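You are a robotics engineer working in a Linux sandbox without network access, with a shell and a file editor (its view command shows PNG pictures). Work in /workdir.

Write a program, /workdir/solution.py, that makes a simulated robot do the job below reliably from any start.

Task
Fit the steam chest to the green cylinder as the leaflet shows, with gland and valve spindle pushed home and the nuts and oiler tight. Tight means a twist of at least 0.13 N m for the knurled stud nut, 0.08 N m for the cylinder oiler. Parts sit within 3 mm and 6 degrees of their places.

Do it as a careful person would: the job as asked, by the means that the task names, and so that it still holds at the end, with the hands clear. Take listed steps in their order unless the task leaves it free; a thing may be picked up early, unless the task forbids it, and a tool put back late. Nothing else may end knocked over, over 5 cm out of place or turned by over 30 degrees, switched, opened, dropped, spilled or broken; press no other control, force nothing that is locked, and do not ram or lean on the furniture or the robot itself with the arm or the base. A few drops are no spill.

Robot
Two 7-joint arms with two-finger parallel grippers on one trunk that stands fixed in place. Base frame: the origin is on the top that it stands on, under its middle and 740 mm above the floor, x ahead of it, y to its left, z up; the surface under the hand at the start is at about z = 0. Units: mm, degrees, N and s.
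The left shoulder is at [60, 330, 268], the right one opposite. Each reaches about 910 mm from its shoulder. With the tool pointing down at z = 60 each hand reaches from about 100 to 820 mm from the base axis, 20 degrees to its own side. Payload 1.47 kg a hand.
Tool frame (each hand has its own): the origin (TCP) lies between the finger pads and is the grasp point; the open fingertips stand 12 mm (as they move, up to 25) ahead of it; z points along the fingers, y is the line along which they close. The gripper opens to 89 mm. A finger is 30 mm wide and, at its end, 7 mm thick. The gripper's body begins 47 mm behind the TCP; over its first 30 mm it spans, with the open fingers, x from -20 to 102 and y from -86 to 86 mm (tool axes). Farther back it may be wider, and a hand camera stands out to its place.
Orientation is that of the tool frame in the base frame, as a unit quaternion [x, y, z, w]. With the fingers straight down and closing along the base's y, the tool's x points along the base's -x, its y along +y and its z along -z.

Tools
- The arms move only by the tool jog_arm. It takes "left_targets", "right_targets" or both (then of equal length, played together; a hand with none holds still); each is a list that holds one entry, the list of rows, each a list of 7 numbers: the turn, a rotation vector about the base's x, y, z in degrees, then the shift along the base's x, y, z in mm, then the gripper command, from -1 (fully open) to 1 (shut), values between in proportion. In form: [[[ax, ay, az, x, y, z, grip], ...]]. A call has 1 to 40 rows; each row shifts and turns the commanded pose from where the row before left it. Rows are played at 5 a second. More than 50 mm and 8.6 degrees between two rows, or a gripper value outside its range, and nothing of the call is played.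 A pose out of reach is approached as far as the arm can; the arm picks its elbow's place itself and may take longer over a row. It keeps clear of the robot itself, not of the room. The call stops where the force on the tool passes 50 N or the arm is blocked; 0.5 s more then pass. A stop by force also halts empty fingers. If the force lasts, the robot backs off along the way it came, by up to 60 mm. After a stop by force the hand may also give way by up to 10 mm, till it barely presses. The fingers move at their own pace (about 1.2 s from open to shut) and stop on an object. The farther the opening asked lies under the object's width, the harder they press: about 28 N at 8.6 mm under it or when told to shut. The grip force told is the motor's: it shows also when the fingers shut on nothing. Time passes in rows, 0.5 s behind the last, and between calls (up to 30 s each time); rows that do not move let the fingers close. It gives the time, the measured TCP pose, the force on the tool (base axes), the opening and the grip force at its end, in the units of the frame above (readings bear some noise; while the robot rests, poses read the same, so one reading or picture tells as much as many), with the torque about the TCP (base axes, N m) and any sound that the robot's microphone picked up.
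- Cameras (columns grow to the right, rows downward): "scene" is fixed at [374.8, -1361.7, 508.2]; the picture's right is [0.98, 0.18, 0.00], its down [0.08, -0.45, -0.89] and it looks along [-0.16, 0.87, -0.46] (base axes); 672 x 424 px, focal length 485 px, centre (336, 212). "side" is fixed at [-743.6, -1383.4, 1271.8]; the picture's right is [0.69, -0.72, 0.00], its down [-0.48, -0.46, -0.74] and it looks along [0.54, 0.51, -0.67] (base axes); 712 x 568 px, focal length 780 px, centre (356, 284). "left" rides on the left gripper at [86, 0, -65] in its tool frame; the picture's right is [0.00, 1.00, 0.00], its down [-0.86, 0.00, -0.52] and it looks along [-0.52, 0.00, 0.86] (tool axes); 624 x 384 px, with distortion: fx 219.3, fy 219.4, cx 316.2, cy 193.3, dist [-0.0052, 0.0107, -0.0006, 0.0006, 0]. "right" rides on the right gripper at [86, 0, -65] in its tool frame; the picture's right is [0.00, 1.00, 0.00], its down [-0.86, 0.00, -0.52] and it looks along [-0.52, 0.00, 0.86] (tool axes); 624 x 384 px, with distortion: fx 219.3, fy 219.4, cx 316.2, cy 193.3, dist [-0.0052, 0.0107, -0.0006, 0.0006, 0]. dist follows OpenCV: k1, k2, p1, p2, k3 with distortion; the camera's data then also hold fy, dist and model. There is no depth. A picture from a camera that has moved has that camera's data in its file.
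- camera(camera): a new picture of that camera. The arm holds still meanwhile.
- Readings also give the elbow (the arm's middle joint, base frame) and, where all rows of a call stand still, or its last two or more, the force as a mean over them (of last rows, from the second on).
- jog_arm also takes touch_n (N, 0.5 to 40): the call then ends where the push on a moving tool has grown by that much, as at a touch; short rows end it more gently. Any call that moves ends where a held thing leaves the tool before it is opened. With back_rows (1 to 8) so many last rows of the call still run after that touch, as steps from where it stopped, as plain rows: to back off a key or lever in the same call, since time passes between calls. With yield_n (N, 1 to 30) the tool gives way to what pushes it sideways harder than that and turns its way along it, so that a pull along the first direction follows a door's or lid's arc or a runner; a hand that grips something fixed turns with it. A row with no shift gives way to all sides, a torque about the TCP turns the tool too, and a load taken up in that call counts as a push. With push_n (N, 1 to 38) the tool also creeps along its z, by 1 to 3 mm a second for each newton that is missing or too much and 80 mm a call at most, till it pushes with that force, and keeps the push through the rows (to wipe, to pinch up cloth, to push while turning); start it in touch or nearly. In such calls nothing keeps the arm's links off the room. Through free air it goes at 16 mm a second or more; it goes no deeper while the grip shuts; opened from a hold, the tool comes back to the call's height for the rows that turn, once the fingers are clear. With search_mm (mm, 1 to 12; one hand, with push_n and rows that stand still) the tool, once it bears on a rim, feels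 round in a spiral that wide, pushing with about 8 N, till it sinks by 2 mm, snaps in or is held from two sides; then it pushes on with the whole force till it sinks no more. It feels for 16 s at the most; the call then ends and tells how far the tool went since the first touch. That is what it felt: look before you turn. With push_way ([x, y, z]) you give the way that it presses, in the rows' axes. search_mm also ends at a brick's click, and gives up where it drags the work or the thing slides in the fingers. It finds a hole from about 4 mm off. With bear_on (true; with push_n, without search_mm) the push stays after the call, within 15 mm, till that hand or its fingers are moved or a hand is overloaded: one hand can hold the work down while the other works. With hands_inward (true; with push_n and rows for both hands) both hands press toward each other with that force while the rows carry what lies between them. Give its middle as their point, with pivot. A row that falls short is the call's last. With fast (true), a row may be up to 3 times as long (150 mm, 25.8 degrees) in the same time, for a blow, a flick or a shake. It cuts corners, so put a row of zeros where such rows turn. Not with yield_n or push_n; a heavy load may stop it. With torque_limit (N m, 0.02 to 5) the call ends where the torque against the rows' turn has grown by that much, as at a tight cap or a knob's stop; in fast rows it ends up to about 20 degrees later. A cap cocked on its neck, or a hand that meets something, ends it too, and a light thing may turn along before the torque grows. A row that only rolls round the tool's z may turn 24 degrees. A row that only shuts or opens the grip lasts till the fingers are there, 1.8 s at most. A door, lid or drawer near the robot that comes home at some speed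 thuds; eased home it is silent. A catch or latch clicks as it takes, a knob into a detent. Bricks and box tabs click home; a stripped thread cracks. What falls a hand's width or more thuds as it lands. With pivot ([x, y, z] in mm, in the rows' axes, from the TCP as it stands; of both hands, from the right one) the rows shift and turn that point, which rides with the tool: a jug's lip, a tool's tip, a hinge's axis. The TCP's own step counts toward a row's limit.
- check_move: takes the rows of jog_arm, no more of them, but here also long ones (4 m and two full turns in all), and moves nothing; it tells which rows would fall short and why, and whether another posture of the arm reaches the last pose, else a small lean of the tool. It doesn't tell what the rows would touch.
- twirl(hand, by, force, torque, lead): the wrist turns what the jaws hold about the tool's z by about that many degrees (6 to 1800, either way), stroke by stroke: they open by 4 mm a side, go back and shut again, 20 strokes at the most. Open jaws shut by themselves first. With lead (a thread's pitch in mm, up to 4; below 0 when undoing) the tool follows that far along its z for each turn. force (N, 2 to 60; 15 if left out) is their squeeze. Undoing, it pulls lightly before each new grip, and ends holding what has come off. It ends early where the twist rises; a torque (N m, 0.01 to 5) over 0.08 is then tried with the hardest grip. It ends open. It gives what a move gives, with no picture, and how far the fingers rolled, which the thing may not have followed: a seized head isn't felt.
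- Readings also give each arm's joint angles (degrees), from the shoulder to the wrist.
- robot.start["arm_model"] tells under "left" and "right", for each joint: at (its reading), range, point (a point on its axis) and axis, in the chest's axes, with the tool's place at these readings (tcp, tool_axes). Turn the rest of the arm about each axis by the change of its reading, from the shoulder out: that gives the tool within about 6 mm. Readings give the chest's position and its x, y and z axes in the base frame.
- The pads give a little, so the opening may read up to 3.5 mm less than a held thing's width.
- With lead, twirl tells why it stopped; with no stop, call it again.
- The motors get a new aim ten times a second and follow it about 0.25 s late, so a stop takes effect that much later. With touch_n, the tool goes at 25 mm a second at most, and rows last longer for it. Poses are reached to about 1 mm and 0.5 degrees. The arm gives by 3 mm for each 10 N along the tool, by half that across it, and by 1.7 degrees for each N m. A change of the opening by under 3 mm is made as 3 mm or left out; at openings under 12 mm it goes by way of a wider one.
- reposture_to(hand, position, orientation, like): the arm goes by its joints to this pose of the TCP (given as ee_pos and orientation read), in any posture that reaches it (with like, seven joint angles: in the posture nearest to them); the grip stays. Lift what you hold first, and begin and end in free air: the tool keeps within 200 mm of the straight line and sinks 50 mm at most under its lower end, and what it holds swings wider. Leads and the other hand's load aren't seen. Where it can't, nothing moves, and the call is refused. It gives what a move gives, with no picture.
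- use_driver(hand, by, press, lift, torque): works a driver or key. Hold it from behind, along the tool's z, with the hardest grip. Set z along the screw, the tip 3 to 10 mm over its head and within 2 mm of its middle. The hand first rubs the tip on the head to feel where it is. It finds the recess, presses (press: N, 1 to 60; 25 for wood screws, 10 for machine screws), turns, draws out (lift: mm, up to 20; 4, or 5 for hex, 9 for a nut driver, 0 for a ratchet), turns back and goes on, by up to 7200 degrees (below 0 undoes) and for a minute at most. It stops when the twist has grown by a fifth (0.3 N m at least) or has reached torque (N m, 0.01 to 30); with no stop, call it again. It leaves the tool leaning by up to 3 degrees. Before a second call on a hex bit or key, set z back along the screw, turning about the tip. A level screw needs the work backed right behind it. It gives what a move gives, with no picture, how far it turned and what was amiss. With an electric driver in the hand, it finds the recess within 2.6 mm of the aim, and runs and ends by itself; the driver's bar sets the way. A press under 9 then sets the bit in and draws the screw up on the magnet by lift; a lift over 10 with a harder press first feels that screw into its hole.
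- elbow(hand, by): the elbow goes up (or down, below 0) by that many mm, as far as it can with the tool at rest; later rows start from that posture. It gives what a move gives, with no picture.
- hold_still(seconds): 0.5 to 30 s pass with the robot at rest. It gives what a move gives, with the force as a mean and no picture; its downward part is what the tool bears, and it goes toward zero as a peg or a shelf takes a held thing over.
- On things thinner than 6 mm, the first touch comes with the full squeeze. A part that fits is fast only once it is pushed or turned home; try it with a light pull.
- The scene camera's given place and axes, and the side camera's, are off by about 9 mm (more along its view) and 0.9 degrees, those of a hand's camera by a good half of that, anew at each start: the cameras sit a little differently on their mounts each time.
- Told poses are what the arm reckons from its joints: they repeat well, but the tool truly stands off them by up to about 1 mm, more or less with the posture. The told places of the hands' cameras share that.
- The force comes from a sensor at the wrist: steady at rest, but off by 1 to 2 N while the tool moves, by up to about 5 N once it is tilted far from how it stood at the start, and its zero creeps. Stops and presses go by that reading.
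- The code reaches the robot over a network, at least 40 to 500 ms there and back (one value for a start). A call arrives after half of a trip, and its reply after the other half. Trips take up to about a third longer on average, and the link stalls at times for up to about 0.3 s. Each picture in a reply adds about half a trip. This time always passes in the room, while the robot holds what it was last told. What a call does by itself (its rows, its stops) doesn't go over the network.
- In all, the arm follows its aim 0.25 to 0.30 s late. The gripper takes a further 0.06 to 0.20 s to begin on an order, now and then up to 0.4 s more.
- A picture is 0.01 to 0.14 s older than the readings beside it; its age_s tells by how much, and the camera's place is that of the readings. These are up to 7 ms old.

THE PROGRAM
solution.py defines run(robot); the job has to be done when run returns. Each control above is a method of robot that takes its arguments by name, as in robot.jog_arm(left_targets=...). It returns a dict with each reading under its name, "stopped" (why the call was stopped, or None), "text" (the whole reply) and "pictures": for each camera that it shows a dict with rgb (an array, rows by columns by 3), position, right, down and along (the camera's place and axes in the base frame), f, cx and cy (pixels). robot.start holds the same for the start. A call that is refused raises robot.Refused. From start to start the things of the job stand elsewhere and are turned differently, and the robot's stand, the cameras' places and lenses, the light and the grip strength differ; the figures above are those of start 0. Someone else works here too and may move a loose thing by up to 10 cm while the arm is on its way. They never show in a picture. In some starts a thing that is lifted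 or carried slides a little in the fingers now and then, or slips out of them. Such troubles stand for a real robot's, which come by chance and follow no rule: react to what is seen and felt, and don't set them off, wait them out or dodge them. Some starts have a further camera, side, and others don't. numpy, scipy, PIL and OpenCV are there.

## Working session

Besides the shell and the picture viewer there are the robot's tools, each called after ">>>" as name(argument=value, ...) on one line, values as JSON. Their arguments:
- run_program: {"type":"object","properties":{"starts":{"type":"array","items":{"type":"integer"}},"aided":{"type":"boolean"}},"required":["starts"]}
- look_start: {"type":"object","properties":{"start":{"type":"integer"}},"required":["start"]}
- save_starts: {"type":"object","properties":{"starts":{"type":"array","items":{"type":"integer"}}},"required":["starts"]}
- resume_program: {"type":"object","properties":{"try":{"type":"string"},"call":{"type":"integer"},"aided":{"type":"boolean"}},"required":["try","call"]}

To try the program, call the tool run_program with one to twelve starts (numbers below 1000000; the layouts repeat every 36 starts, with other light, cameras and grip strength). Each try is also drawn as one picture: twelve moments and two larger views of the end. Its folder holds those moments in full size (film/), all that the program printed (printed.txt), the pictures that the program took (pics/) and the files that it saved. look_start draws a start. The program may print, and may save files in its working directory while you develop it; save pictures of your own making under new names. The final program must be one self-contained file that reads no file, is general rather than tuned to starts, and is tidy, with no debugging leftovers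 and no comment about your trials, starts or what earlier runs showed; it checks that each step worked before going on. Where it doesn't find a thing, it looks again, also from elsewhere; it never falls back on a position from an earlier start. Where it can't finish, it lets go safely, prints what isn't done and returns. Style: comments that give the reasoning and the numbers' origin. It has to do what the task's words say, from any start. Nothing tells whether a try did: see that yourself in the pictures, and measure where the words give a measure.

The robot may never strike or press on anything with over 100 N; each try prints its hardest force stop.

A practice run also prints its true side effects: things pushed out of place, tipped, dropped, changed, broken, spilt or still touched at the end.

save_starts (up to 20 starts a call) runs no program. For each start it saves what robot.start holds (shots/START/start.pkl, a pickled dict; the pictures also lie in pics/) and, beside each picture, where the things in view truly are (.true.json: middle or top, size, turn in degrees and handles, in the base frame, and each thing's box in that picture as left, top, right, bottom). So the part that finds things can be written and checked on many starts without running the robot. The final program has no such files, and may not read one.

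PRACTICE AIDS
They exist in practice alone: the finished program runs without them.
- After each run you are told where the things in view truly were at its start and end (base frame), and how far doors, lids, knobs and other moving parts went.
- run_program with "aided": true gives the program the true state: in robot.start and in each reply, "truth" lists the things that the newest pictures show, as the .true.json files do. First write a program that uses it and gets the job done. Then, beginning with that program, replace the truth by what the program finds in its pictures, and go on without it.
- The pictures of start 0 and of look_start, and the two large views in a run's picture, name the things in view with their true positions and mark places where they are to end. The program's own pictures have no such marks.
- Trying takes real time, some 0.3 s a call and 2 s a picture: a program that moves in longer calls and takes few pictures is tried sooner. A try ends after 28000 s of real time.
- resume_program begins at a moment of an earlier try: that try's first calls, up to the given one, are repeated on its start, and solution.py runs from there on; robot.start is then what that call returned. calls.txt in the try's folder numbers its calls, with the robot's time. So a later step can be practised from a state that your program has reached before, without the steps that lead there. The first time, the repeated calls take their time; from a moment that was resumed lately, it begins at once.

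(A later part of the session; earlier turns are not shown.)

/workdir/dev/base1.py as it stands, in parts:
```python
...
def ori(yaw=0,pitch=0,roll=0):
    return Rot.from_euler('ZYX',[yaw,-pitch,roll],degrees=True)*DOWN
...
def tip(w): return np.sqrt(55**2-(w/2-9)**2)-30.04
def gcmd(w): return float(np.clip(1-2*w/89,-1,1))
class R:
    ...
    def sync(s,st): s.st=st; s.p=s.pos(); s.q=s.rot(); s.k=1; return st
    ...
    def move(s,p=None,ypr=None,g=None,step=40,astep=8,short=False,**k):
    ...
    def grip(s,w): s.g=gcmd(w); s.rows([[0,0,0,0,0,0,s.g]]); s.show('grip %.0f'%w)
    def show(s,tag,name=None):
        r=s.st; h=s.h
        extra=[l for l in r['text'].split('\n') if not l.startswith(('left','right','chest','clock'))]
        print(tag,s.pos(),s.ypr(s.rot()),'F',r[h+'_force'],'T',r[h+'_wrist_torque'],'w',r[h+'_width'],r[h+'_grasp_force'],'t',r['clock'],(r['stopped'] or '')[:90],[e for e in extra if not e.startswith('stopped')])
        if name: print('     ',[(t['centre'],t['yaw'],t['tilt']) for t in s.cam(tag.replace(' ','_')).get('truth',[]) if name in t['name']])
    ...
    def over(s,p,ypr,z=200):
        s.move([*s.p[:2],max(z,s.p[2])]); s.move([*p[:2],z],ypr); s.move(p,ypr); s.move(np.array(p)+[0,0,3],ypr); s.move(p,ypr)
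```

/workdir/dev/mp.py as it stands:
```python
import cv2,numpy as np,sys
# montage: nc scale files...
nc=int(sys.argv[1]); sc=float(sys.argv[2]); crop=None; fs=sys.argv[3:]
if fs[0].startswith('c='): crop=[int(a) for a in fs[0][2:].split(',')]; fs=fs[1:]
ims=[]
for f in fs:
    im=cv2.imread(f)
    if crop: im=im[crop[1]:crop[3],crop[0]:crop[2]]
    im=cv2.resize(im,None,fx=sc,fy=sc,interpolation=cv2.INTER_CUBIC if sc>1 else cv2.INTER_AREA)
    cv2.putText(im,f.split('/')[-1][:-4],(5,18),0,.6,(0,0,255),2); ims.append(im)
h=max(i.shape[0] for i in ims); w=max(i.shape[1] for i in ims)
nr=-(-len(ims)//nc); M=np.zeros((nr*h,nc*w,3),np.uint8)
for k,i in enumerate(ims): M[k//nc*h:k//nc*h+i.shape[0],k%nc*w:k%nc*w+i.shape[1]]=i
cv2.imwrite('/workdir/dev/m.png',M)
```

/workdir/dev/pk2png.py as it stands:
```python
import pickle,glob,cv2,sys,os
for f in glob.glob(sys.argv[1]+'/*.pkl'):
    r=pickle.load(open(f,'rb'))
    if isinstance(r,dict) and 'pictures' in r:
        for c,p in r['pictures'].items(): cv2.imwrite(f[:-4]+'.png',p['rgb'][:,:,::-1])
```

>>> resume_program(try="010_start5", call=70, aided=true)

```text
start 5: the program ran to its end; ended at 207 s after 70 calls; force stops 0; side effects: sc chest is still touched; picture: runs/015_start5/film.png
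truly, at the start (base frame, mm): copper gasket middle [208.0, 308.0, 21.0], turned -84.0 degrees; steam chest middle [375.0, 160.0, 13.0], turned -134.0 degrees; slide valve middle [186.0, 191.0, 11.0], turned 128.0 degrees; brass gland middle [337.0, -248.0, 10.0], turned 81.0 degrees; valve spindle middle [280.0, -324.0, 25.0], turned -91.0 degrees; copper gasket middle [303.0, 318.0, 21.0], turned -84.0 degrees; chest cover middle [332.0, -135.0, 13.0], turned -175.0 degrees; cylinder oiler middle [440.0, -246.0, 12.0], turned 30.0 degrees; knurled stud nut middle [471.0, -3.0, 6.0], turned 140.0 degrees; knurled stud nut middle [140.0, 20.0, 6.0], turned 61.0 degrees; knurled stud nut middle [409.0, 60.0, 6.0], turned -169.0 degrees; knurled stud nut middle [244.0, -230.0, 6.0], turned -122.0 degrees; green cylinder middle [296.0, -4.0, 65.0], turned -90.0 degrees; leaflet middle [610.0, 1.0, 133.0], turned -90.0 degrees; spindle rest middle [280.0, -327.0, 14.0], turned -91.0 degrees; gasket rack middle [255.0, 313.0, 10.0], turned -84.0 degrees
truly, at the end (base frame, mm): copper gasket middle [208.0, 308.0, 21.0], turned -84.0 degrees; steam chest middle [296.0, 17.0, 93.0], turned -90.0 degrees; slide valve middle [297.0, 16.0, 89.0], turned 90.0 degrees; brass gland middle [371.0, -80.0, 13.0], turned 145.0 degrees; valve spindle middle [280.0, -324.0, 25.0], turned -91.0 degrees; copper gasket middle [296.0, 17.0, 79.0], turned -90.0 degrees; chest cover middle [332.0, -135.0, 13.0], turned -175.0 degrees; cylinder oiler middle [440.0, -246.0, 12.0], turned 30.0 degrees; knurled stud nut middle [471.0, -3.0, 6.0], turned 140.0 degrees; knurled stud nut middle [140.0, 20.0, 6.0], turned 61.0 degrees; knurled stud nut middle [409.0, 60.0, 6.0], turned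 -169.0 degrees; knurled stud nut middle [244.0, -230.0, 6.0], turned -122.0 degrees; green cylinder middle [296.0, -2.0, 65.0], turned -90.0 degrees; gasket rack middle [255.0, 313.0, 10.0], turned -84.0 degrees; spindle rest middle [280.0, -327.0, 14.0], turned -91.0 degrees; leaflet middle [610.0, 1.0, 133.0], turned -90.0 degrees
2, -0.1, -0.4] T [0.0, -0.03, 0.01] w 11.6 0.1 t 181.0  []
      [([371.0, -80.0, 13.0], 145.0, 90)]
    L [0.9, 1.2, -0.3] [296.4, 82.4, 111.4]
gland step 6 [296.7 -47.7 109.9] [89.84  0.08 -0.08] F [-0.3, -1.1, -0.2] T [-0.04, -0.04, 0.0] w 11.6 0.1 t 182.6  []
      [([371.0, -80.0, 13.0], 145.0, 90)]
    L [0.9, 1.2, -0.5] [296.4, 82.4, 111.4]
gland step 7 [296.8 -47.4 109.9] [89.84  0.   -0.16] F [-0.7, -5.1, 1.2] T [-0.07, -0.02, 0.02] w 11.6 0.5 t 184.3  []
      [([371.0, -80.0, 13.0], 145.0, 90)]
    L [0.8, 2.2, -0.2] [296.4, 82.7, 111.5]
gland step 8 [296.6 -47.3 109.8] [89.84 -0.16 -0.  ] F [0.4, -8.7, 2.1] T [-0.04, -0.04, 0.04] w 11.6 0.1 t 185.9  []
      [([371.0, -80.0, 13.0], 145.0, 90)]
    L [0.6, 2.5, -0.1] [296.4, 82.8, 111.5]
gland step 9 [296.7 -47.2 109.8] [89.84 -0.08  0.08] F [-1.9, -11.2, 3.8] T [0.01, -0.02, 0.06] w 11.6 0.0 t 187.6  []
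      [([371.0, -80.0, 13.0], 145.0, 90)]
    L [0.7, 2.5, -0.1] [296.4, 82.8, 111.5]
gland step 10 [296.7 -47.2 109.8] [89.68 -0.24  0.08] F [-0.8, -16.0, 5.5] T [-0.02, -0.02, 0.1] w 11.6 0.0 t 189.2  []
      [([371.0, -80.0, 13.0], 145.0, 90)]
    L [0.8, 2.7, 0.0] [296.4, 82.8, 111.5]
gland step 11 [296.9 -47.3 110. ] [89.68 -0.16  0.16] F [-0.9, -18.5, 6.5] T [0.01, 0.0, 0.12] w 11.6 0.0 t 190.8  []
      [([371.0, -80.0, 13.0], 145.0, 90)]
    L [0.7, 2.8, 0.3] [296.4, 82.8, 111.5]
gland step 12 [297.  -46.4 110.1] [89.68 -0.33  0.32] F [-1.6, -21.6, 8.0] T [-0.02, 0.02, 0.16] w 12.1 0.6 t 192.3  []
      [([371.0, -80.0, 13.0], 145.0, 90)]
    L [0.7, 5.0, 0.5] [296.2, 83.4, 111.7]
gland step 13 [297.  -46.3 110. ] [89.68 -0.41  0.4 ] F [-1.9, -23.4, 8.8] T [0.01, 0.01, 0.16] w 12.1 0.8 t 194.0  []
      [([371.0, -80.0, 13.0], 145.0, 90)]
    L [0.8, 4.9, 0.6] [296.2, 83.5, 111.7]
gland step 14 [296.8 -45.  109.6] [89.6  -0.41  0.4 ] F [-0.9, -25.3, 8.4] T [0.0, 0.02, 0.15] w 11.6 0.0 t 195.6  []
      [([371.0, -80.0, 13.0], 145.0, 90)]
    L [1.1, 8.3, 1.5] [296.5, 84.7, 111.4]
gland step 15 [296.8 -44.9 109.6] [89.6  -0.57  0.4 ] F [-1.9, -27.3, 8.2] T [-0.02, 0.0, 0.16] w 11.6 0.1 t 197.3  []
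      [([371.0, -80.0, 13.0], 145.0, 90)]
    L [0.9, 8.5, 1.8] [296.5, 84.7, 111.4]
gland relax [296.6 -64.  110.3] [89.92  0.24 -0.08] F [-0.3, 0.2, -0.6] T [-0.04, -0.04, 0.01] w 11.6 0.1 t 200.1  []
      [([371.0, -80.0, 13.0], 145.0, 90)]
later2 [296.5 -63.9 110.2] [89.92  0.08 -0.08] F [0.0, 0.1, -0.5] T [-0.02, 0.0, 0.01] w 11.6 0.1 t 206.5  []
      [([371.0, -80.0, 13.0], 145.0, 90)]
```

```bash
cd /workdir; cut -c1-220 runs/015_start5/printed.txt | head -36; python3 dev/pk2png.py runs/015_start5; cd runs/015_start5; python3 ../../dev/mp.py 2 2.2 c=170,150,460,330 gland_touch.png open.png back2.png touch.png gland_step_8.png gland_relax.png
```

```text
resume [ 337.6 -248.   120.2] [89.92 -0.08  0.08] F [0.0, 0.2, -0.5] T [-0.05, 0.0, 0.01] w 88.7 0.0 t 110.7  []
grip 0 [ 339.9 -230.4   27.2] [-99.24  -0.09   0.07] F [0.1, 0.1, -0.4] T [-0.03, -0.01, 0.01] w 22.8 25.9 t 125.1  []
gland held [ 339.9 -230.4   27.2] [-99.24  -0.09   0.07] F [0.1, 0.1, -0.4] T [-0.03, -0.01, 0.01] w 22.8 25.9 t 125.1  []
      [([337.0, -248.0, 10.0], 81.0, 0)]
gland before [296.6 -76.2 110.4] [89.84  0.08 -0.08] F [0.0, 0.2, -0.8] T [-0.05, 0.01, 0.0] w 22.8 25.1 t 136.1  []
      [([297.0, -59.0, 93.0], -90.0, 6)]
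back [296.7  90.7 111.8] [-90.23   9.9   -0.14] F [0.8, -0.1, -0.8] T [-0.01, 0.12, -0.03] w 29.6 0.1 t 147.9  []
      [([297.0, 15.0, 93.0], -90.0, 0), ([332.0, -135.0, 13.0], -175.0, 0)]
back touch [296.2  81.6 111.5] [-90.25   9.9    0.02] F [0.5, 0.4, -0.8] T [0.03, 0.12, -0.03] w 29.6 0.0 t 150.8 stopped in row 7 (left hand): the force on the tool changed by as much as was asked; the c []
      [([297.0, 14.0, 93.0], -90.0, 0), ([332.0, -135.0, 13.0], -175.0, 0)]
gland touch [297.  -61.4 110.1] [89.84  0.16 -0.16] F [-0.2, 0.2, -0.9] T [-0.04, -0.02, 0.02] w 22.8 25.8 t 154.3 stopped in row 10 (right hand): the force on the tool changed by as much as was asked; the []
      [([297.0, -44.0, 93.0], -90.0, 6)]
grip 28 [297.  -61.7 110. ] [89.84  0.08 -0.08] F [-0.2, 0.2, -0.4] T [-0.05, -0.03, 0.02] w 27.5 0.0 t 156.1  []
open [297.  -61.7 110. ] [89.84  0.08 -0.08] F [-0.2, 0.2, -0.4] T [-0.05, -0.03, 0.02] w 27.5 0.0 t 156.1  []
      [([371.0, -80.0, 13.0], 145.0, 90)]
later [297.  -61.7 109.9] [89.84  0.08 -0.08] F [-0.2, 0.1, -0.4] T [-0.03, -0.04, 0.01] w 27.5 0.1 t 162.4  []
      [([371.0, -80.0, 13.0], 145.0, 90)]
back2 [297.  -88.  110.2] [89.84  0.16 -0.16] F [-0.1, 0.1, -0.4] T [-0.03, -0.01, 0.02] w 27.5 0.1 t 164.7  []
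      [([371.0, -80.0, 13.0], 145.0, 90)]
grip 12 [297.  -87.8 110.3] [89.84  0.08 -0.08] F [-0.1, 0.2, -0.4] T [-0.04, -0.02, 0.01] w 11.6 0.2 t 166.7  []
shut [297.  -87.8 110.3] [89.84  0.08 -0.08] F [-0.1, 0.2, -0.4] T [-0.04, -0.02, 0.01] w 11.6 0.2 t 166.7  []
      [([371.0, -80.0, 13.0], 145.0, 90)]
touch [296.2 -57.8 110.6] [89.84  0.08 -0.08] F [-0.2, -0.1, -0.5] T [0.01, -0.02, 0.01] w 11.6 0.1 t 171.2  []
      [([371.0, -80.0, 13.0], 145.0, 90)]
gland step 0 [296.6 -56.1 110.4] [89.84  0.08 -0.08] F [-0.3, 0.1, -0.6] T [-0.03, -0.04, 0.01] w 11.6 0.1 t 172.8  []
      [([371.0, -80.0, 13.0], 145.0, 90)]
    L [0.7, 1.4, -0.6] [296.4, 82.4, 111.4]
gland step 1 [296.7 -55.2 110.3] [89.84  0.08 -0.08] F [-0.1, 0.0, -0.6] T [-0.02, -0.01, 0.01] w 11.6 0.0 t 174.4  []
      [([371.0, -80.0, 13.0], 145.0, 90)]
    L [0.8, 1.2, -0.7] [296.4, 82.4, 111.4]
gland step 2 [297.1 -52.8 110.6] [89.84  0.08 -0.08] F [-0.1, 0.1, -0.5] T [-0.02, -0.02, 0.01] w 11.6 0.0 t 176.1  []
      [([371.0, -80.0, 13.0], 145.0, 90)]
    L [0.7, 1.4, -0.4] [296.4, 82.4, 111.4]
gland step 3 [297.3 -51.9 110.4] [89.84  0.08 -0.08] F [-0.2, 0.0, -0.3] T [-0.01, -0.02, 0.01] w 11.6 0.1 t 177.7  []
      [([371.0, -80.0, 13.0], 145.0, 90)]
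    L [1.0, 1.3, -0.6] [296.4, 82.4, 111.4]
```

View /workdir/dev/m.png

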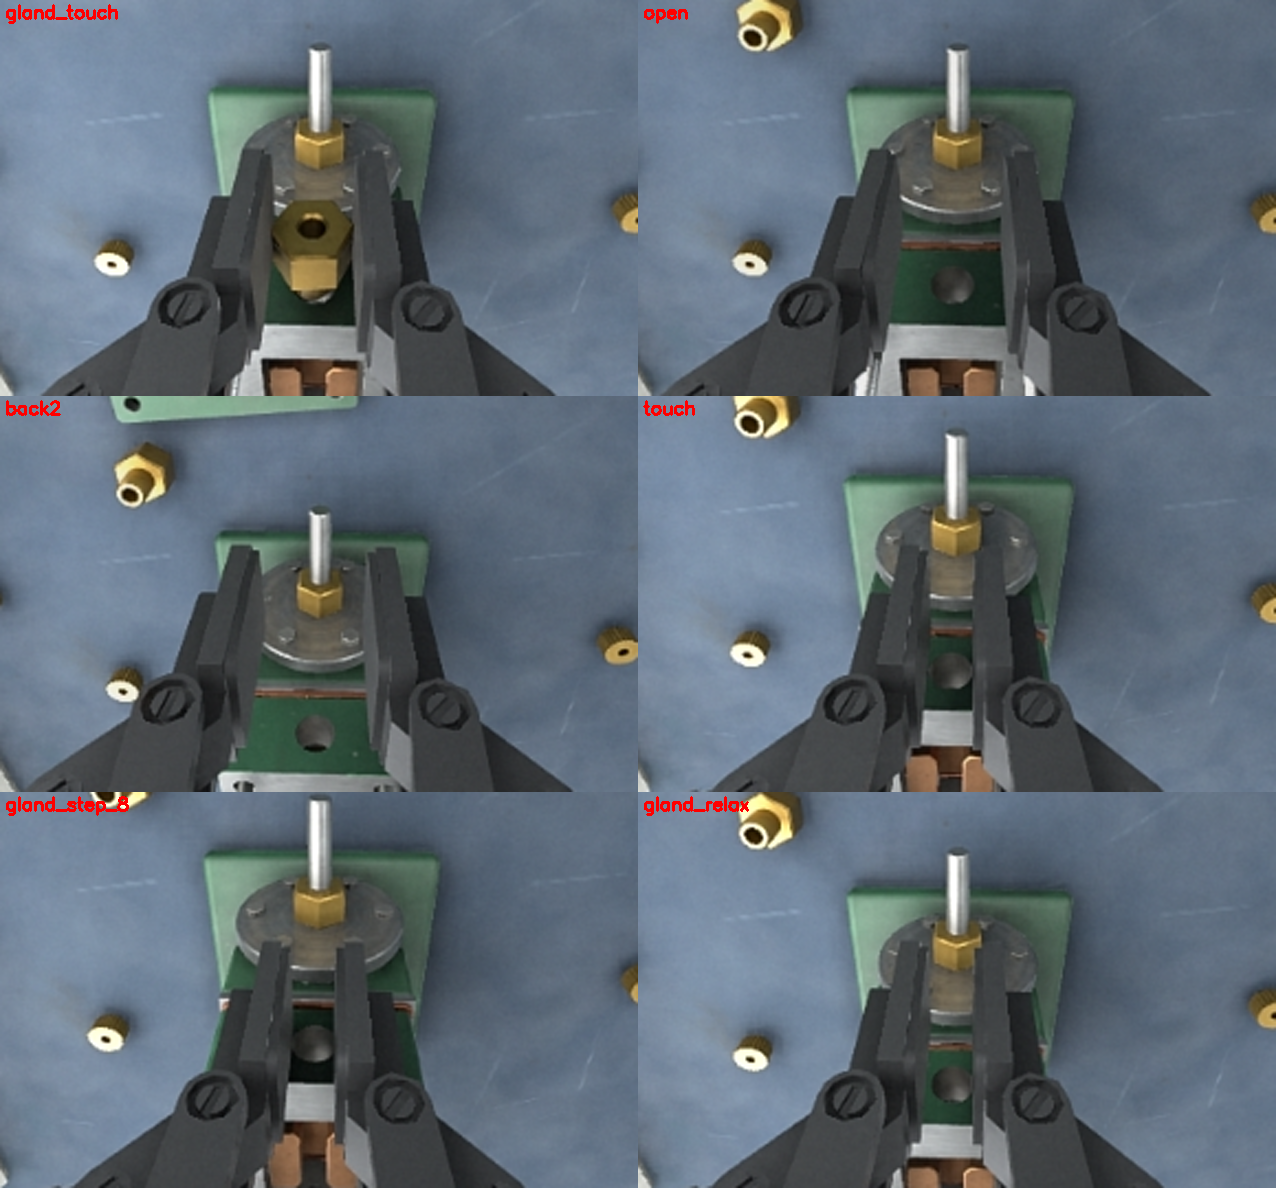

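```bash
cd /workdir; cat > dev/t16.py <<'EOF'
C=np.array([296.6,15.0,78])
def u(a): return np.array([np.cos(np.radians(a)),np.sin(np.radians(a)),0])
def tr(r,name): return [t for t in r.r.camera(camera=r.h)['truth'] if name in t['name']][0]
def run(robot):
    r=R(robot,'right',g=gcmd(45)); r.show('resume')
    print(tr(r,'gland'))
    r.over([337,-248,90],(261,0),z=150)
    g=np.array([337,-248.,10])+u(81)*19
    q=ori(261,0,30); g=g-q.apply([0,0,tip(20)-2.5])
    r.g=gcmd(26); r.move(g-q.apply([0,0,30]),(261,0,30)); r.move(g,step=8,touch_n=5); r.show('down','gland')
    r.grip(0); r.show('gland held','gland')
    r.move([*r.p[:2],100]); r.show('up','gland')
    q=ori(90,0,30); p=np.array([C[0],-76,93])-q.apply([0,0,tip(20)-2.5])
    r.over(p,(90,0,30),z=170); r.show('gland before','gland'); print(tr(r,'gland'))
    if r.st['right_width']<18: return
    b=R(robot,'left',g=gcmd(30)); b.sync(r.st)
    q=ori(270,10); off=q.apply([-15,0,tip(30)])
    p=np.array([C[0],C[1]+48,90])-off
    b.over(p+[0,8,0],(270,10),z=200); b.show('back','chest')
    b.move(p+[0,-4,0],step=2,touch_n=3); b.show('back touch','chest')
    r.st=b.st
    t=tr(r,'gland')['centre']; r.move(r.p+[C[0]-t[0],0,93-t[2]])
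    r.move(r.p+[0,28,0],step=2,touch_n=5); r.show('gland touch','gland')
    for i in range(16):
        r.move(r.p+[0,1.5,0]); r.show('gland step %d'%i,'gland'); print('    L',r.st['left_force'],r.st['left_ee_pos'])
        if r.st['right_force'][1]<-40: break
EOF
cat dev/base1.py dev/t16.py > solution.py
```

```text
(no output)
```

>>> resume_program(try="010_start5", call=70, aided=true)

```text
start 5: the program ran to its end; ended at 189 s after 64 calls; force stops 0; side effects: sc chest is still touched; sc gland is still touched; picture: runs/016_start5/film.png
truly, at the start (base frame, mm): copper gasket middle [208.0, 308.0, 21.0], turned -84.0 degrees; steam chest middle [375.0, 160.0, 13.0], turned -134.0 degrees; slide valve middle [186.0, 191.0, 11.0], turned 128.0 degrees; brass gland middle [337.0, -248.0, 10.0], turned 81.0 degrees; valve spindle middle [280.0, -324.0, 25.0], turned -91.0 degrees; copper gasket middle [303.0, 318.0, 21.0], turned -84.0 degrees; chest cover middle [332.0, -135.0, 13.0], turned -175.0 degrees; cylinder oiler middle [440.0, -246.0, 12.0], turned 30.0 degrees; knurled stud nut middle [471.0, -3.0, 6.0], turned 140.0 degrees; knurled stud nut middle [140.0, 20.0, 6.0], turned 61.0 degrees; knurled stud nut middle [409.0, 60.0, 6.0], turned -169.0 degrees; knurled stud nut middle [244.0, -230.0, 6.0], turned -122.0 degrees; green cylinder middle [296.0, -4.0, 65.0], turned -90.0 degrees; leaflet middle [610.0, 1.0, 133.0], turned -90.0 degrees; spindle rest middle [280.0, -327.0, 14.0], turned -91.0 degrees; gasket rack middle [255.0, 313.0, 10.0], turned -84.0 degrees
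truly, at the end (base frame, mm): copper gasket middle [208.0, 308.0, 21.0], turned -84.0 degrees; steam chest middle [297.0, 20.0, 93.0], turned -90.0 degrees; slide valve middle [297.0, 18.0, 89.0], turned 90.0 degrees; brass gland middle [298.0, -29.0, 93.0], turned -90.0 degrees; valve spindle middle [280.0, -324.0, 25.0], turned -91.0 degrees; copper gasket middle [297.0, 19.0, 79.0], turned -90.0 degrees; chest cover middle [332.0, -135.0, 13.0], turned -175.0 degrees; cylinder oiler middle [440.0, -246.0, 12.0], turned 30.0 degrees; knurled stud nut middle [471.0, -3.0, 6.0], turned 140.0 degrees; knurled stud nut middle [140.0, 20.0, 6.0], turned 61.0 degrees; knurled stud nut middle [409.0, 60.0, 6.0], turned -169.0 degrees; knurled stud nut middle [244.0, -230.0, 6.0], turned -122.0 degrees; green cylinder middle [297.0, 0.0, 65.0], turned -90.0 degrees; gasket rack middle [255.0, 313.0, 10.0], turned -84.0 degrees; leaflet middle [610.0, 1.0, 133.0], turned -90.0 degrees; spindle rest middle [280.0, -327.0, 14.0], turned -91.0 degrees
 0)]
    L [0.6, 4.1, 0.4] [296.2, 82.5, 112.0]
gland step 4 [309.1 -51.6 113.5] [90.09 -0.65 30.33] F [-0.9, -14.6, 3.2] T [-0.2, 0.04, 0.18] w 20.1 25.8 t 170.2  []
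      [([297.0, -33.0, 93.0], -90.0, 0)]
    L [1.0, 3.0, 0.0] [296.2, 82.5, 112.0]
gland step 5 [308.8 -50.6 113.1] [90.11 -0.72 30.41] F [-1.3, -15.8, 3.4] T [-0.23, 0.06, 0.2] w 20.1 26.0 t 171.8  []
      [([297.0, -33.0, 93.0], -90.0, 0)]
    L [0.8, 3.1, 0.1] [296.2, 82.9, 112.0]
gland step 6 [308.9 -49.9 113.1] [90.11 -0.72 30.41] F [-1.1, -16.9, 1.9] T [-0.27, 0.04, 0.22] w 20.1 25.8 t 173.5  []
      [([297.0, -33.0, 93.0], -90.0, 0)]
    L [0.8, 3.2, 0.2] [296.2, 82.9, 112.0]
gland step 7 [308.9 -48.6 113.1] [90.26 -0.94 30.51] F [-1.4, -18.3, 2.4] T [-0.27, 0.08, 0.25] w 20.1 25.2 t 175.1  []
      [([297.0, -33.0, 93.0], -90.0, 0)]
    L [0.8, 3.2, 0.4] [296.2, 82.9, 112.0]
gland step 8 [308.8 -47.7 112.9] [90.26 -0.94 30.51] F [-1.6, -19.0, 2.7] T [-0.3, 0.08, 0.27] w 20.1 26.1 t 176.7  []
      [([297.0, -33.0, 93.0], -90.0, 0)]
    L [0.7, 3.4, 0.5] [296.2, 83.0, 112.0]
gland step 9 [309.  -46.8 112.9] [90.28 -1.02 30.59] F [-1.8, -20.3, 3.4] T [-0.28, 0.11, 0.28] w 20.1 26.0 t 178.3  []
      [([297.0, -33.0, 93.0], -90.0, 0)]
    L [0.9, 3.9, 0.6] [296.2, 83.1, 112.0]
gland step 10 [309.1 -46.3 112.9] [90.18 -0.96 30.49] F [-1.6, -21.5, 3.8] T [-0.24, 0.11, 0.26] w 20.1 25.9 t 179.8  []
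      [([297.0, -32.0, 93.0], -90.0, 0)]
    L [0.7, 5.3, 1.1] [296.4, 83.5, 111.9]
gland step 11 [309.1 -45.5 112.8] [90.2  -1.04 30.57] F [-0.7, -23.6, 3.7] T [-0.25, 0.08, 0.27] w 20.1 26.2 t 181.4  []
      [([297.0, -32.0, 93.0], -90.0, 0)]
    L [0.9, 6.9, 1.6] [296.6, 84.3, 111.9]
gland step 12 [309.4 -44.7 113. ] [90.2  -1.04 30.57] F [-1.2, -25.6, 4.3] T [-0.23, 0.04, 0.31] w 20.1 26.3 t 183.0  []
      [([297.0, -31.0, 93.0], -90.0, 0)]
    L [1.0, 9.0, 2.5] [296.3, 85.0, 111.8]
gland step 13 [309.5 -44.  112.8] [90.2  -1.04 30.57] F [-2.1, -28.9, 6.2] T [-0.2, 0.06, 0.36] w 20.1 26.0 t 184.7  []
      [([297.0, -30.0, 93.0], -90.0, 0)]
    L [1.0, 10.7, 2.5] [296.6, 85.4, 111.9]
gland step 14 [309.6 -43.8 112.8] [90.28 -1.02 30.59] F [-2.1, -29.4, 5.5] T [-0.14, 0.0, 0.37] w 20.1 26.0 t 186.4  []
      [([298.0, -30.0, 93.0], -90.0, 0)]
    L [1.0, 11.3, 2.9] [296.6, 85.5, 111.9]
gland step 15 [309.9 -42.8 112.7] [90.44 -0.97 30.75] F [-2.8, -32.6, 7.1] T [-0.16, 0.05, 0.46] w 20.1 26.0 t 188.0  []
      [([298.0, -29.0, 93.0], -90.0, 0)]
    L [1.3, 14.3, 3.9] [296.5, 86.7, 111.9]
```

```bash
cd /workdir; cut -c1-300 runs/016_start5/printed.txt | head -40; python3 dev/pk2png.py runs/016_start5; cd runs/016_start5; python3 ../../dev/mp.py 2 2.2 c=170,150,460,330 down.png gland_held.png gland_before.png gland_touch.png gland_step_4.png gland_step_12.png
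```

```text
resume [ 337.6 -248.   120.2] [89.92 -0.08  0.08] F [0.0, 0.2, -0.5] T [-0.05, 0.0, 0.01] w 88.7 0.0 t 110.7  []
{'name': 'brass gland', 'centre': [337.0, -248.0, 10.0], 'size': [26.0, 23.0, 20.0], 'yaw': 81.0, 'tilt': 0, 'foot_top_z': [0.0, 20.0]}
down [ 328.1 -227.4   30.8] [-98.97  -0.04  29.9 ] F [-0.3, 0.0, 1.3] T [-0.02, -0.02, -0.01] w 25.7 0.0 t 126.4 stopped in row 4 (right hand): the force on the tool changed by as much as was asked; the  []
      [([337.0, -248.0, 10.0], 81.0, 0)]
grip 0 [ 328.  -227.4   30.7] [-98.97  -0.04  29.9 ] F [-0.2, 0.3, -0.3] T [-0.04, -0.04, 0.0] w 20.1 25.7 t 128.4  []
gland held [ 328.  -227.4   30.7] [-98.97  -0.04  29.9 ] F [-0.2, 0.3, -0.3] T [-0.04, -0.04, 0.0] w 20.1 25.7 t 128.4  []
      [([337.0, -248.0, 10.0], 81.0, 0)]
up [ 327.8 -227.4  100.3] [-99.13   0.23  30.1 ] F [0.1, 0.1, -0.9] T [-0.01, -0.02, 0.0] w 20.1 25.7 t 130.5  []
      [([337.0, -248.0, 79.0], 81.0, 0)]
gland before [308.2 -75.8 112.3] [89.98  0.08 29.92] F [-0.2, 0.0, -1.0] T [-0.03, 0.02, 0.01] w 20.1 25.8 t 141.1  []
      [([296.0, -57.0, 92.0], -90.0, 0)]
{'name': 'brass gland', 'centre': [296.0, -57.0, 92.0], 'size': [26.0, 23.0, 20.0], 'yaw': -90.0, 'tilt': 0, 'foot_top_z': [82.0, 102.0]}
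back [296.2  90.3 112.1] [-90.08   9.9    0.01] F [0.5, -0.3, -0.7] T [0.04, 0.08, -0.03] w 29.6 0.1 t 153.3  []
      [([297.0, 15.0, 93.0], -90.0, 0), ([332.0, -135.0, 13.0], -175.0, 0)]
back touch [296.4  81.6 111.8] [-90.08   9.9    0.01] F [0.7, 0.5, -0.4] T [0.05, 0.12, -0.02] w 29.6 0.0 t 156.1 stopped in row 7 (left hand): the force on the tool changed by as much as was asked; the c []
      [([297.0, 14.0, 93.0], -90.0, 0), ([332.0, -135.0, 13.0], -175.0, 0)]
gland touch [308.9 -52.4 113.3] [90.14  0.12 29.92] F [-0.3, -0.6, -0.8] T [-0.03, 0.01, 0.0] w 20.1 25.5 t 162.0 stopped in row 14 (right hand): the force on the tool changed by as much as was asked; the []
      [([297.0, -34.0, 93.0], -90.0, 0)]
gland step 0 [309.  -52.4 113.8] [90.04 -0.16 30.  ] F [-0.5, -3.2, -0.1] T [-0.09, 0.02, 0.02] w 20.1 26.0 t 163.6  []
      [([297.0, -34.0, 93.0], -90.0, 0)]
    L [0.6, 2.7, 0.1] [296.2, 81.9, 112.0]
gland step 1 [309.1 -52.3 113.6] [89.98 -0.26 30.1 ] F [-0.8, -5.5, 0.5] T [-0.1, 0.04, 0.02] w 20.1 26.0 t 165.3  []
      [([297.0, -34.0, 93.0], -90.0, 0)]
    L [0.6, 2.5, -0.1] [296.2, 81.9, 112.0]
gland step 2 [309.  -51.8 113.5] [89.98 -0.26 30.1 ] F [0.0, -8.7, 0.9] T [-0.08, 0.03, 0.08] w 20.1 25.7 t 166.9  []
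      [([297.0, -33.0, 93.0], -90.0, 0)]
    L [0.6, 3.9, 0.7] [296.2, 82.5, 112.0]
gland step 3 [309.  -51.7 113.5] [90.03 -0.41 30.25] F [-0.5, -12.4, 2.2] T [-0.13, 0.04, 0.14] w 20.1 25.6 t 168.6  []
      [([297.0, -33.0, 93.0], -90.0, 0)]
    L [0.6, 4.1, 0.4] [296.2, 82.5, 112.0]
gland step 4 [309.1 -51.6 113.5] [90.09 -0.65 30.33] F [-0.9, -14.6, 3.2] T [-0.2, 0.04, 0.18] w 20.1 25.8 t 170.2  []
      [([297.0, -33.0, 93.0], -90.0, 0)]
    L [1.0, 3.0, 0.0] [296.2, 82.5, 112.0]
gland step 5 [308.8 -50.6 113.1] [90.11 -0.72 30.41] F [-1.3, -15.8, 3.4] T [-0.23, 0.06, 0.2] w 20.1 26.0 t 171.8  []
      [([297.0, -33.0, 93.0], -90.0, 0)]
    L [0.8, 3.1, 0.1] [296.2, 82.9, 112.0]
gland step 6 [308.9 -49.9 113.1] [90.11 -0.72 30.41] F [-1.1, -16.9, 1.9] T [-0.27, 0.04, 0.22] w 20.1 25.8 t 173.5  []
      [([297.0, -33.0, 93.0], -90.0, 0)]
    L [0.8, 3.2, 0.2] [296.2, 82.9, 112.0]
gland step 7 [308.9 -48.6 113.1] [90.26 -0.94 30.51] F [-1.4, -18.3, 2.4] T [-0.27, 0.08, 0.25] w 20.1 25.2 t 175.1  []
```

View /workdir/dev/m.png

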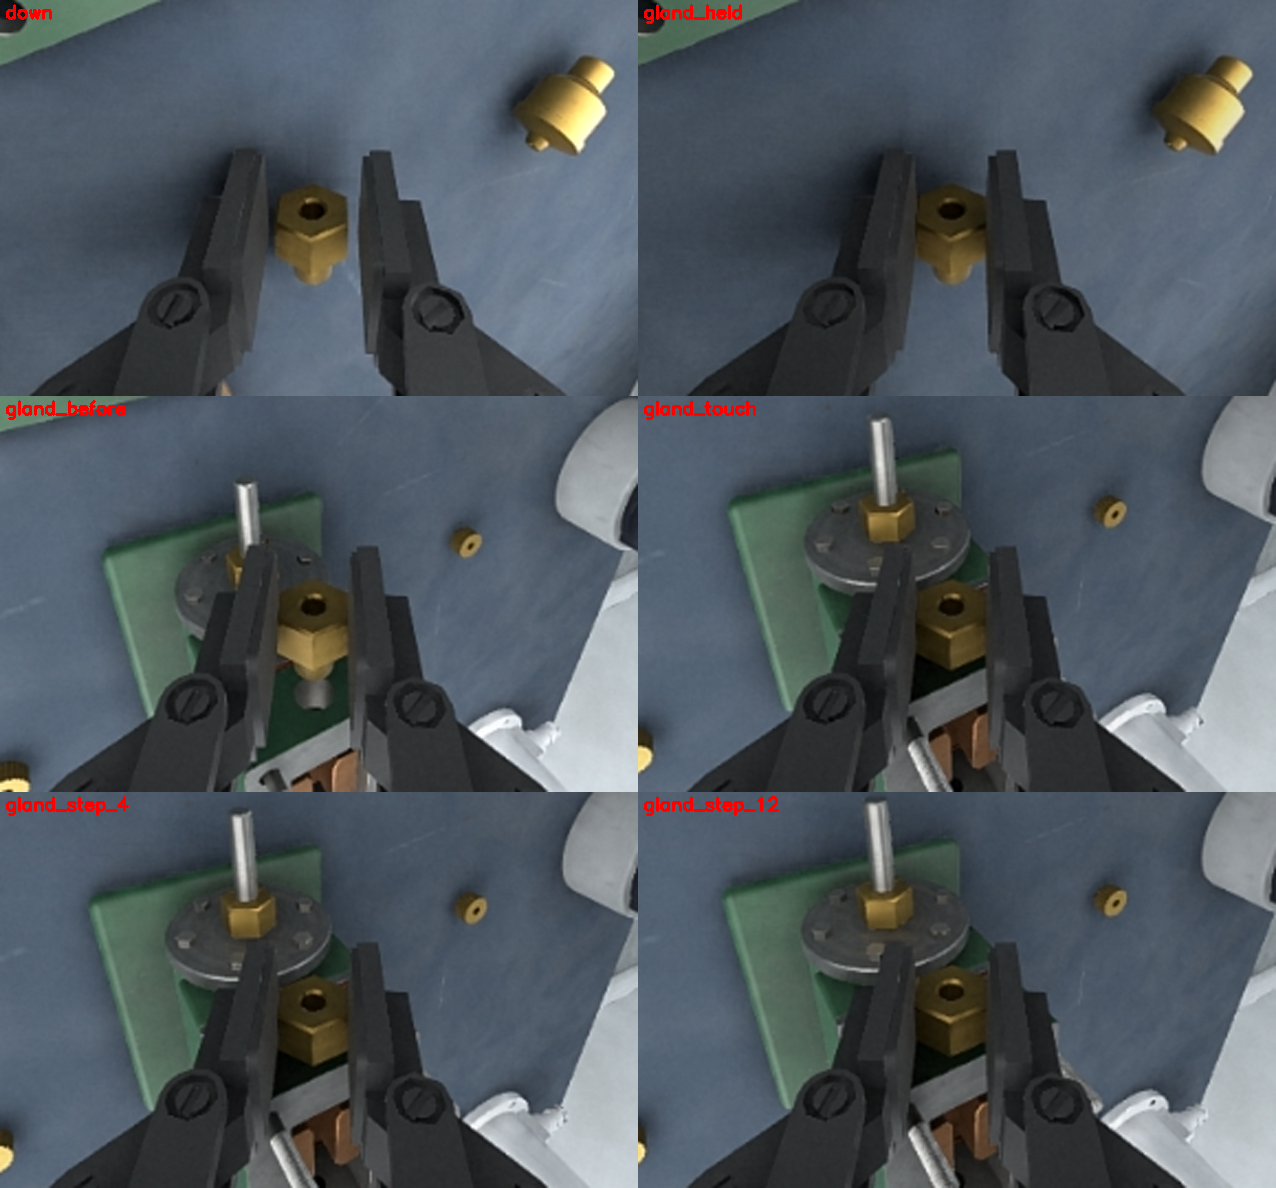

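```bash
cd /workdir; grep -n "163.6" runs/016_start5/calls.txt; cat > dev/t17.py <<'EOF'
C=np.array([296.6,15.0,78])
def run(robot):
    r=R(robot,'right',g=1); r.show('resume','gland')
    if r.st['right_width']<18: return
    r.grip(24); r.show('open','gland')
    r.st=robot.hold_still(seconds=5); r.show('later','gland')
    r.move(r.p+[0,-26,0],step=8); r.show('back2','gland')
    r.grip(12); r.move([C[0],r.p[1],112],(90,0,0)); r.show('shut','gland')
    r.move([C[0],-58,112],step=2,touch_n=4); r.show('touch','gland')
    for i in range(16):
        r.move(r.p+[0,1.5,0]); r.show('gland step %d'%i,'gland'); print('    L',r.st['left_force'],r.st['left_ee_pos'])
        if r.st['right_force'][1]<-40: break
    r.move(r.p+[0,-30,0],step=5); r.show('gland relax','gland')
    r.st=robot.hold_still(seconds=5); r.show('later2','gland')
EOF
cat dev/base1.py dev/t17.py > solution.py
```

```text
103:103 163.6 s jog_arm
```

>>> resume_program(try="016_start5", call=103, aided=true)

```text
start 5: the program ran to its end; ended at 217 s after 48 calls; force stops 0; side effects: sc chest is still touched; picture: runs/017_start5/film.png
truly, at the start (base frame, mm): copper gasket middle [208.0, 308.0, 21.0], turned -84.0 degrees; steam chest middle [375.0, 160.0, 13.0], turned -134.0 degrees; slide valve middle [186.0, 191.0, 11.0], turned 128.0 degrees; brass gland middle [337.0, -248.0, 10.0], turned 81.0 degrees; valve spindle middle [280.0, -324.0, 25.0], turned -91.0 degrees; copper gasket middle [303.0, 318.0, 21.0], turned -84.0 degrees; chest cover middle [332.0, -135.0, 13.0], turned -175.0 degrees; cylinder oiler middle [440.0, -246.0, 12.0], turned 30.0 degrees; knurled stud nut middle [471.0, -3.0, 6.0], turned 140.0 degrees; knurled stud nut middle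 [140.0, 20.0, 6.0], turned 61.0 degrees; knurled stud nut middle [409.0, 60.0, 6.0], turned -169.0 degrees; knurled stud nut middle [244.0, -230.0, 6.0], turned -122.0 degrees; green cylinder middle [296.0, -4.0, 65.0], turned -90.0 degrees; leaflet middle [610.0, 1.0, 133.0], turned -90.0 degrees; spindle rest middle [280.0, -327.0, 14.0], turned -91.0 degrees; gasket rack middle [255.0, 313.0, 10.0], turned -84.0 degrees
truly, at the end (base frame, mm): copper gasket middle [208.0, 308.0, 21.0], turned -84.0 degrees; steam chest middle [297.0, 17.0, 93.0], turned -90.0 degrees; slide valve middle [297.0, 17.0, 89.0], turned 90.0 degrees; brass gland middle [402.0, -79.0, 10.0], turned 130.0 degrees; valve spindle middle [280.0, -324.0, 25.0], turned -91.0 degrees; copper gasket middle [296.0, 17.0, 79.0], turned -90.0 degrees; chest cover middle [332.0, -135.0, 13.0], turned -175.0 degrees; cylinder oiler middle [440.0, -246.0, 12.0], turned 30.0 degrees; knurled stud nut middle [471.0, -3.0, 6.0], turned 140.0 degrees; knurled stud nut middle [140.0, 20.0, 6.0], turned 61.0 degrees; knurled stud nut middle [409.0, 60.0, 6.0], turned -169.0 degrees; knurled stud nut middle [244.0, -230.0, 6.0], turned -122.0 degrees; green cylinder middle [296.0, -2.0, 65.0], turned -90.0 degrees; gasket rack middle [255.0, 313.0, 10.0], turned -84.0 degrees; spindle rest middle [280.0, -327.0, 14.0], turned -91.0 degrees; leaflet middle [610.0, 1.0, 133.0], turned -90.0 degrees
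.2, -0.6] T [-0.02, -0.02, 0.02] w 12.1 0.0 t 190.9  []
      [([402.0, -79.0, 10.0], 130.0, 60)]
    L [0.6, -0.2, -0.5] [296.3, 82.1, 111.9]
gland step 6 [296.8 -48.1 112.4] [90.16  0.16 -0.  ] F [-0.4, -2.7, 0.6] T [-0.06, -0.02, 0.01] w 12.1 0.1 t 192.6  []
      [([402.0, -79.0, 10.0], 130.0, 60)]
    L [0.4, -0.1, -0.7] [296.3, 82.2, 111.9]
gland step 7 [297.  -47.6 112.3] [90.   -0.    0.16] F [-0.7, -4.5, 1.7] T [-0.09, -0.02, 0.03] w 12.1 0.1 t 194.2  []
      [([402.0, -79.0, 10.0], 130.0, 60)]
    L [0.7, 1.4, -0.2] [296.3, 82.6, 111.9]
gland step 8 [296.9 -47.2 112.2] [90.   -0.    0.16] F [0.5, -7.4, 2.3] T [-0.09, -0.02, 0.06] w 12.1 0.0 t 195.9  []
      [([402.0, -79.0, 10.0], 130.0, 60)]
    L [0.7, 3.5, 0.3] [296.4, 82.8, 112.0]
gland step 9 [296.9 -47.1 112.2] [89.84 -0.08  0.24] F [0.3, -12.2, 3.9] T [-0.07, 0.01, 0.06] w 12.1 0.1 t 197.5  []
      [([402.0, -79.0, 10.0], 130.0, 60)]
    L [1.0, 3.4, -0.2] [296.4, 82.8, 112.0]
gland step 10 [296.9 -47.1 112.2] [89.84 -0.24  0.24] F [-0.1, -14.6, 5.1] T [-0.06, 0.0, 0.08] w 12.1 0.0 t 199.2  []
      [([402.0, -79.0, 10.0], 130.0, 60)]
    L [0.8, 3.4, 0.0] [296.4, 82.9, 112.0]
gland step 11 [296.9 -47.1 112.2] [89.84 -0.24  0.24] F [-0.5, -17.1, 5.9] T [-0.05, 0.02, 0.1] w 12.1 0.1 t 200.8  []
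      [([402.0, -79.0, 10.0], 130.0, 60)]
    L [0.9, 3.4, -0.1] [296.4, 82.9, 112.0]
gland step 12 [296.8 -47.  112.3] [89.84 -0.41  0.4 ] F [-1.3, -21.6, 7.9] T [-0.06, 0.03, 0.13] w 12.1 0.0 t 202.4  []
      [([402.0, -79.0, 10.0], 130.0, 60)]
    L [0.9, 4.0, 0.0] [296.4, 83.0, 112.0]
gland step 13 [297.1 -46.1 112.3] [89.84 -0.32  0.49] F [-1.7, -22.6, 8.2] T [-0.05, 0.03, 0.15] w 12.1 0.3 t 204.1  []
      [([402.0, -79.0, 10.0], 130.0, 60)]
    L [0.9, 5.8, 1.0] [296.3, 83.7, 112.0]
gland step 14 [297.2 -45.3 112.1] [89.84 -0.49  0.49] F [-2.0, -25.0, 9.1] T [-0.06, 0.07, 0.17] w 12.4 0.6 t 205.7  []
      [([402.0, -79.0, 10.0], 130.0, 60)]
    L [1.3, 8.0, 1.5] [296.6, 84.2, 111.9]
gland step 15 [296.9 -44.6 111.7] [89.84 -0.49  0.65] F [-0.8, -27.7, 9.5] T [-0.08, 0.04, 0.17] w 12.4 0.6 t 207.3  []
      [([402.0, -79.0, 10.0], 130.0, 60)]
    L [1.5, 9.3, 1.6] [296.7, 85.1, 112.0]
gland relax [297.1 -63.3 112.6] [90.16  0.24 -0.08] F [-0.1, -0.2, -0.6] T [0.02, -0.01, 0.01] w 12.1 0.1 t 209.9  []
      [([402.0, -79.0, 10.0], 130.0, 60)]
later2 [297.1 -63.4 112.5] [90.16  0.16 -0.  ] F [0.0, 0.0, -0.6] T [0.0, 0.0, 0.02] w 12.1 0.0 t 216.2  []
      [([402.0, -79.0, 10.0], 130.0, 60)]
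```

```bash
cd /workdir; cut -c1-200 runs/017_start5/printed.txt | head -36
```

```text
resume [309.1 -52.6 113.9] [90.02 -0.08 30.08] F [-0.5, -3.2, -0.1] T [-0.09, 0.02, 0.02] w 20.1 25.9 t 163.6  []
      [([297.0, -34.0, 93.0], -90.0, 0)]
grip 24 [309.  -51.4 113.6] [90.02 -0.08 30.08] F [-0.4, -0.1, -0.7] T [-0.01, -0.01, 0.0] w 24.0 0.1 t 165.5  []
open [309.  -51.4 113.6] [90.02 -0.08 30.08] F [-0.4, -0.1, -0.7] T [-0.01, -0.01, 0.0] w 24.0 0.1 t 165.5  []
      [([402.0, -79.0, 10.0], 130.0, 60)]
later [308.9 -51.4 113.6] [90.02 -0.08 30.08] F [-0.4, -0.1, -0.7] T [0.0, 0.0, -0.01] w 24.0 0.1 t 171.9  []
      [([402.0, -79.0, 10.0], 130.0, 60)]
back2 [308.4 -78.  113.7] [90.02 -0.08 30.08] F [-0.1, 0.0, -0.6] T [-0.02, 0.04, 0.01] w 24.0 0.1 t 174.2  []
      [([402.0, -79.0, 10.0], 130.0, 60)]
grip 12 [308.5 -77.6 113.7] [90.02 -0.08 30.08] F [0.0, 0.0, -0.7] T [0.0, 0.05, -0.01] w 12.1 0.0 t 176.2  []
shut [297.2 -77.  112.7] [90.16  0.24 -0.08] F [-0.3, 0.0, -0.5] T [0.0, -0.02, 0.02] w 12.1 0.1 t 177.9  []
      [([402.0, -79.0, 10.0], 130.0, 60)]
touch [296.3 -57.6 111.7] [90.16  0.16 -0.  ] F [-0.1, 0.0, -0.5] T [0.0, -0.02, 0.01] w 12.1 0.2 t 181.3  []
      [([402.0, -79.0, 10.0], 130.0, 60)]
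gland step 0 [296.7 -55.5 111.7] [90.16  0.16 -0.  ] F [0.1, 0.0, -0.5] T [-0.01, 0.01, 0.01] w 12.1 0.0 t 182.9  []
      [([402.0, -79.0, 10.0], 130.0, 60)]
    L [0.7, -0.3, -0.7] [296.3, 82.1, 111.9]
gland step 1 [296.8 -54.6 112.7] [90.16  0.16 -0.  ] F [-0.1, 0.1, -0.6] T [-0.03, -0.01, 0.01] w 12.1 0.0 t 184.5  []
      [([402.0, -79.0, 10.0], 130.0, 60)]
    L [0.5, -0.1, -0.5] [296.3, 82.1, 111.9]
gland step 2 [297.2 -52.2 112.8] [90.16  0.16 -0.  ] F [-0.1, 0.0, -0.4] T [-0.01, -0.02, 0.01] w 12.1 0.1 t 186.1  []
      [([402.0, -79.0, 10.0], 130.0, 60)]
    L [0.6, -0.2, -0.4] [296.3, 82.1, 111.9]
gland step 3 [297.2 -51.6 112.6] [90.16  0.16 -0.  ] F [-0.2, 0.2, -0.4] T [-0.03, -0.02, 0.01] w 12.1 0.1 t 187.7  []
      [([402.0, -79.0, 10.0], 130.0, 60)]
    L [0.7, -0.3, -0.6] [296.3, 82.1, 111.9]
gland step 4 [296.2 -50.4 112.6] [90.16  0.16 -0.  ] F [-0.3, 0.2, -0.5] T [-0.03, -0.04, 0.01] w 12.1 0.0 t 189.3  []
      [([402.0, -79.0, 10.0], 130.0, 60)]
    L [0.5, -0.4, -0.6] [296.3, 82.1, 111.9]
gland step 5 [296.6 -48.5 112.4] [90.16  0.16 -0.  ] F [-0.1, 0.2, -0.6] T [-0.02, -0.02, 0.02] w 12.1 0.0 t 190.9  []
      [([402.0, -79.0, 10.0], 130.0, 60)]
    L [0.6, -0.2, -0.5] [296.3, 82.1, 111.9]
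gland step 6 [296.8 -48.1 112.4] [90.16  0.16 -0.  ] F [-0.4, -2.7, 0.6] T [-0.06, -0.02, 0.01] w 12.1 0.1 t 192.6  []
      [([402.0, -79.0, 10.0], 130.0, 60)]
    L [0.4, -0.1, -0.7] [296.3, 82.2, 111.9]
gland step 7 [297.  -47.6 112.3] [90.   -0.    0.16] F [-0.7, -4.5, 1.7] T [-0.09, -0.02, 0.03] w 12.1 0.1 t 194.2  []
```

```bash
cd /workdir; ls runs/002_start1 runs/002_start1/pics runs/004_start5/pics pics; python3 dev/pk2png.py runs/004_start5; python3 dev/mp.py 3 0.66 runs/004_start5/c0*.png
```

```text
pics:

runs/002_start1:
pics

runs/002_start1/pics:
000_left.json
000_left.png
000_right.json
000_right.png
000_scene.json
000_scene.png
000_side.json
000_side.png

runs/004_start5/pics:
000_left.json
000_left.png
000_right.json
000_right.png
000_scene.json
000_scene.png
000_side.json
000_side.png
005_right.json
005_right.png
007_right.json
007_right.png
009_right.json
009_right.png
012_right.json
012_right.png
014_right.json
014_right.png
017_right.json
017_right.png
019_right.json
019_right.png
021_right.json
021_right.png
024_right.json
024_right.png
026_right.json
026_right.png
028_right.json
028_right.png
031_right.json
031_right.png
```

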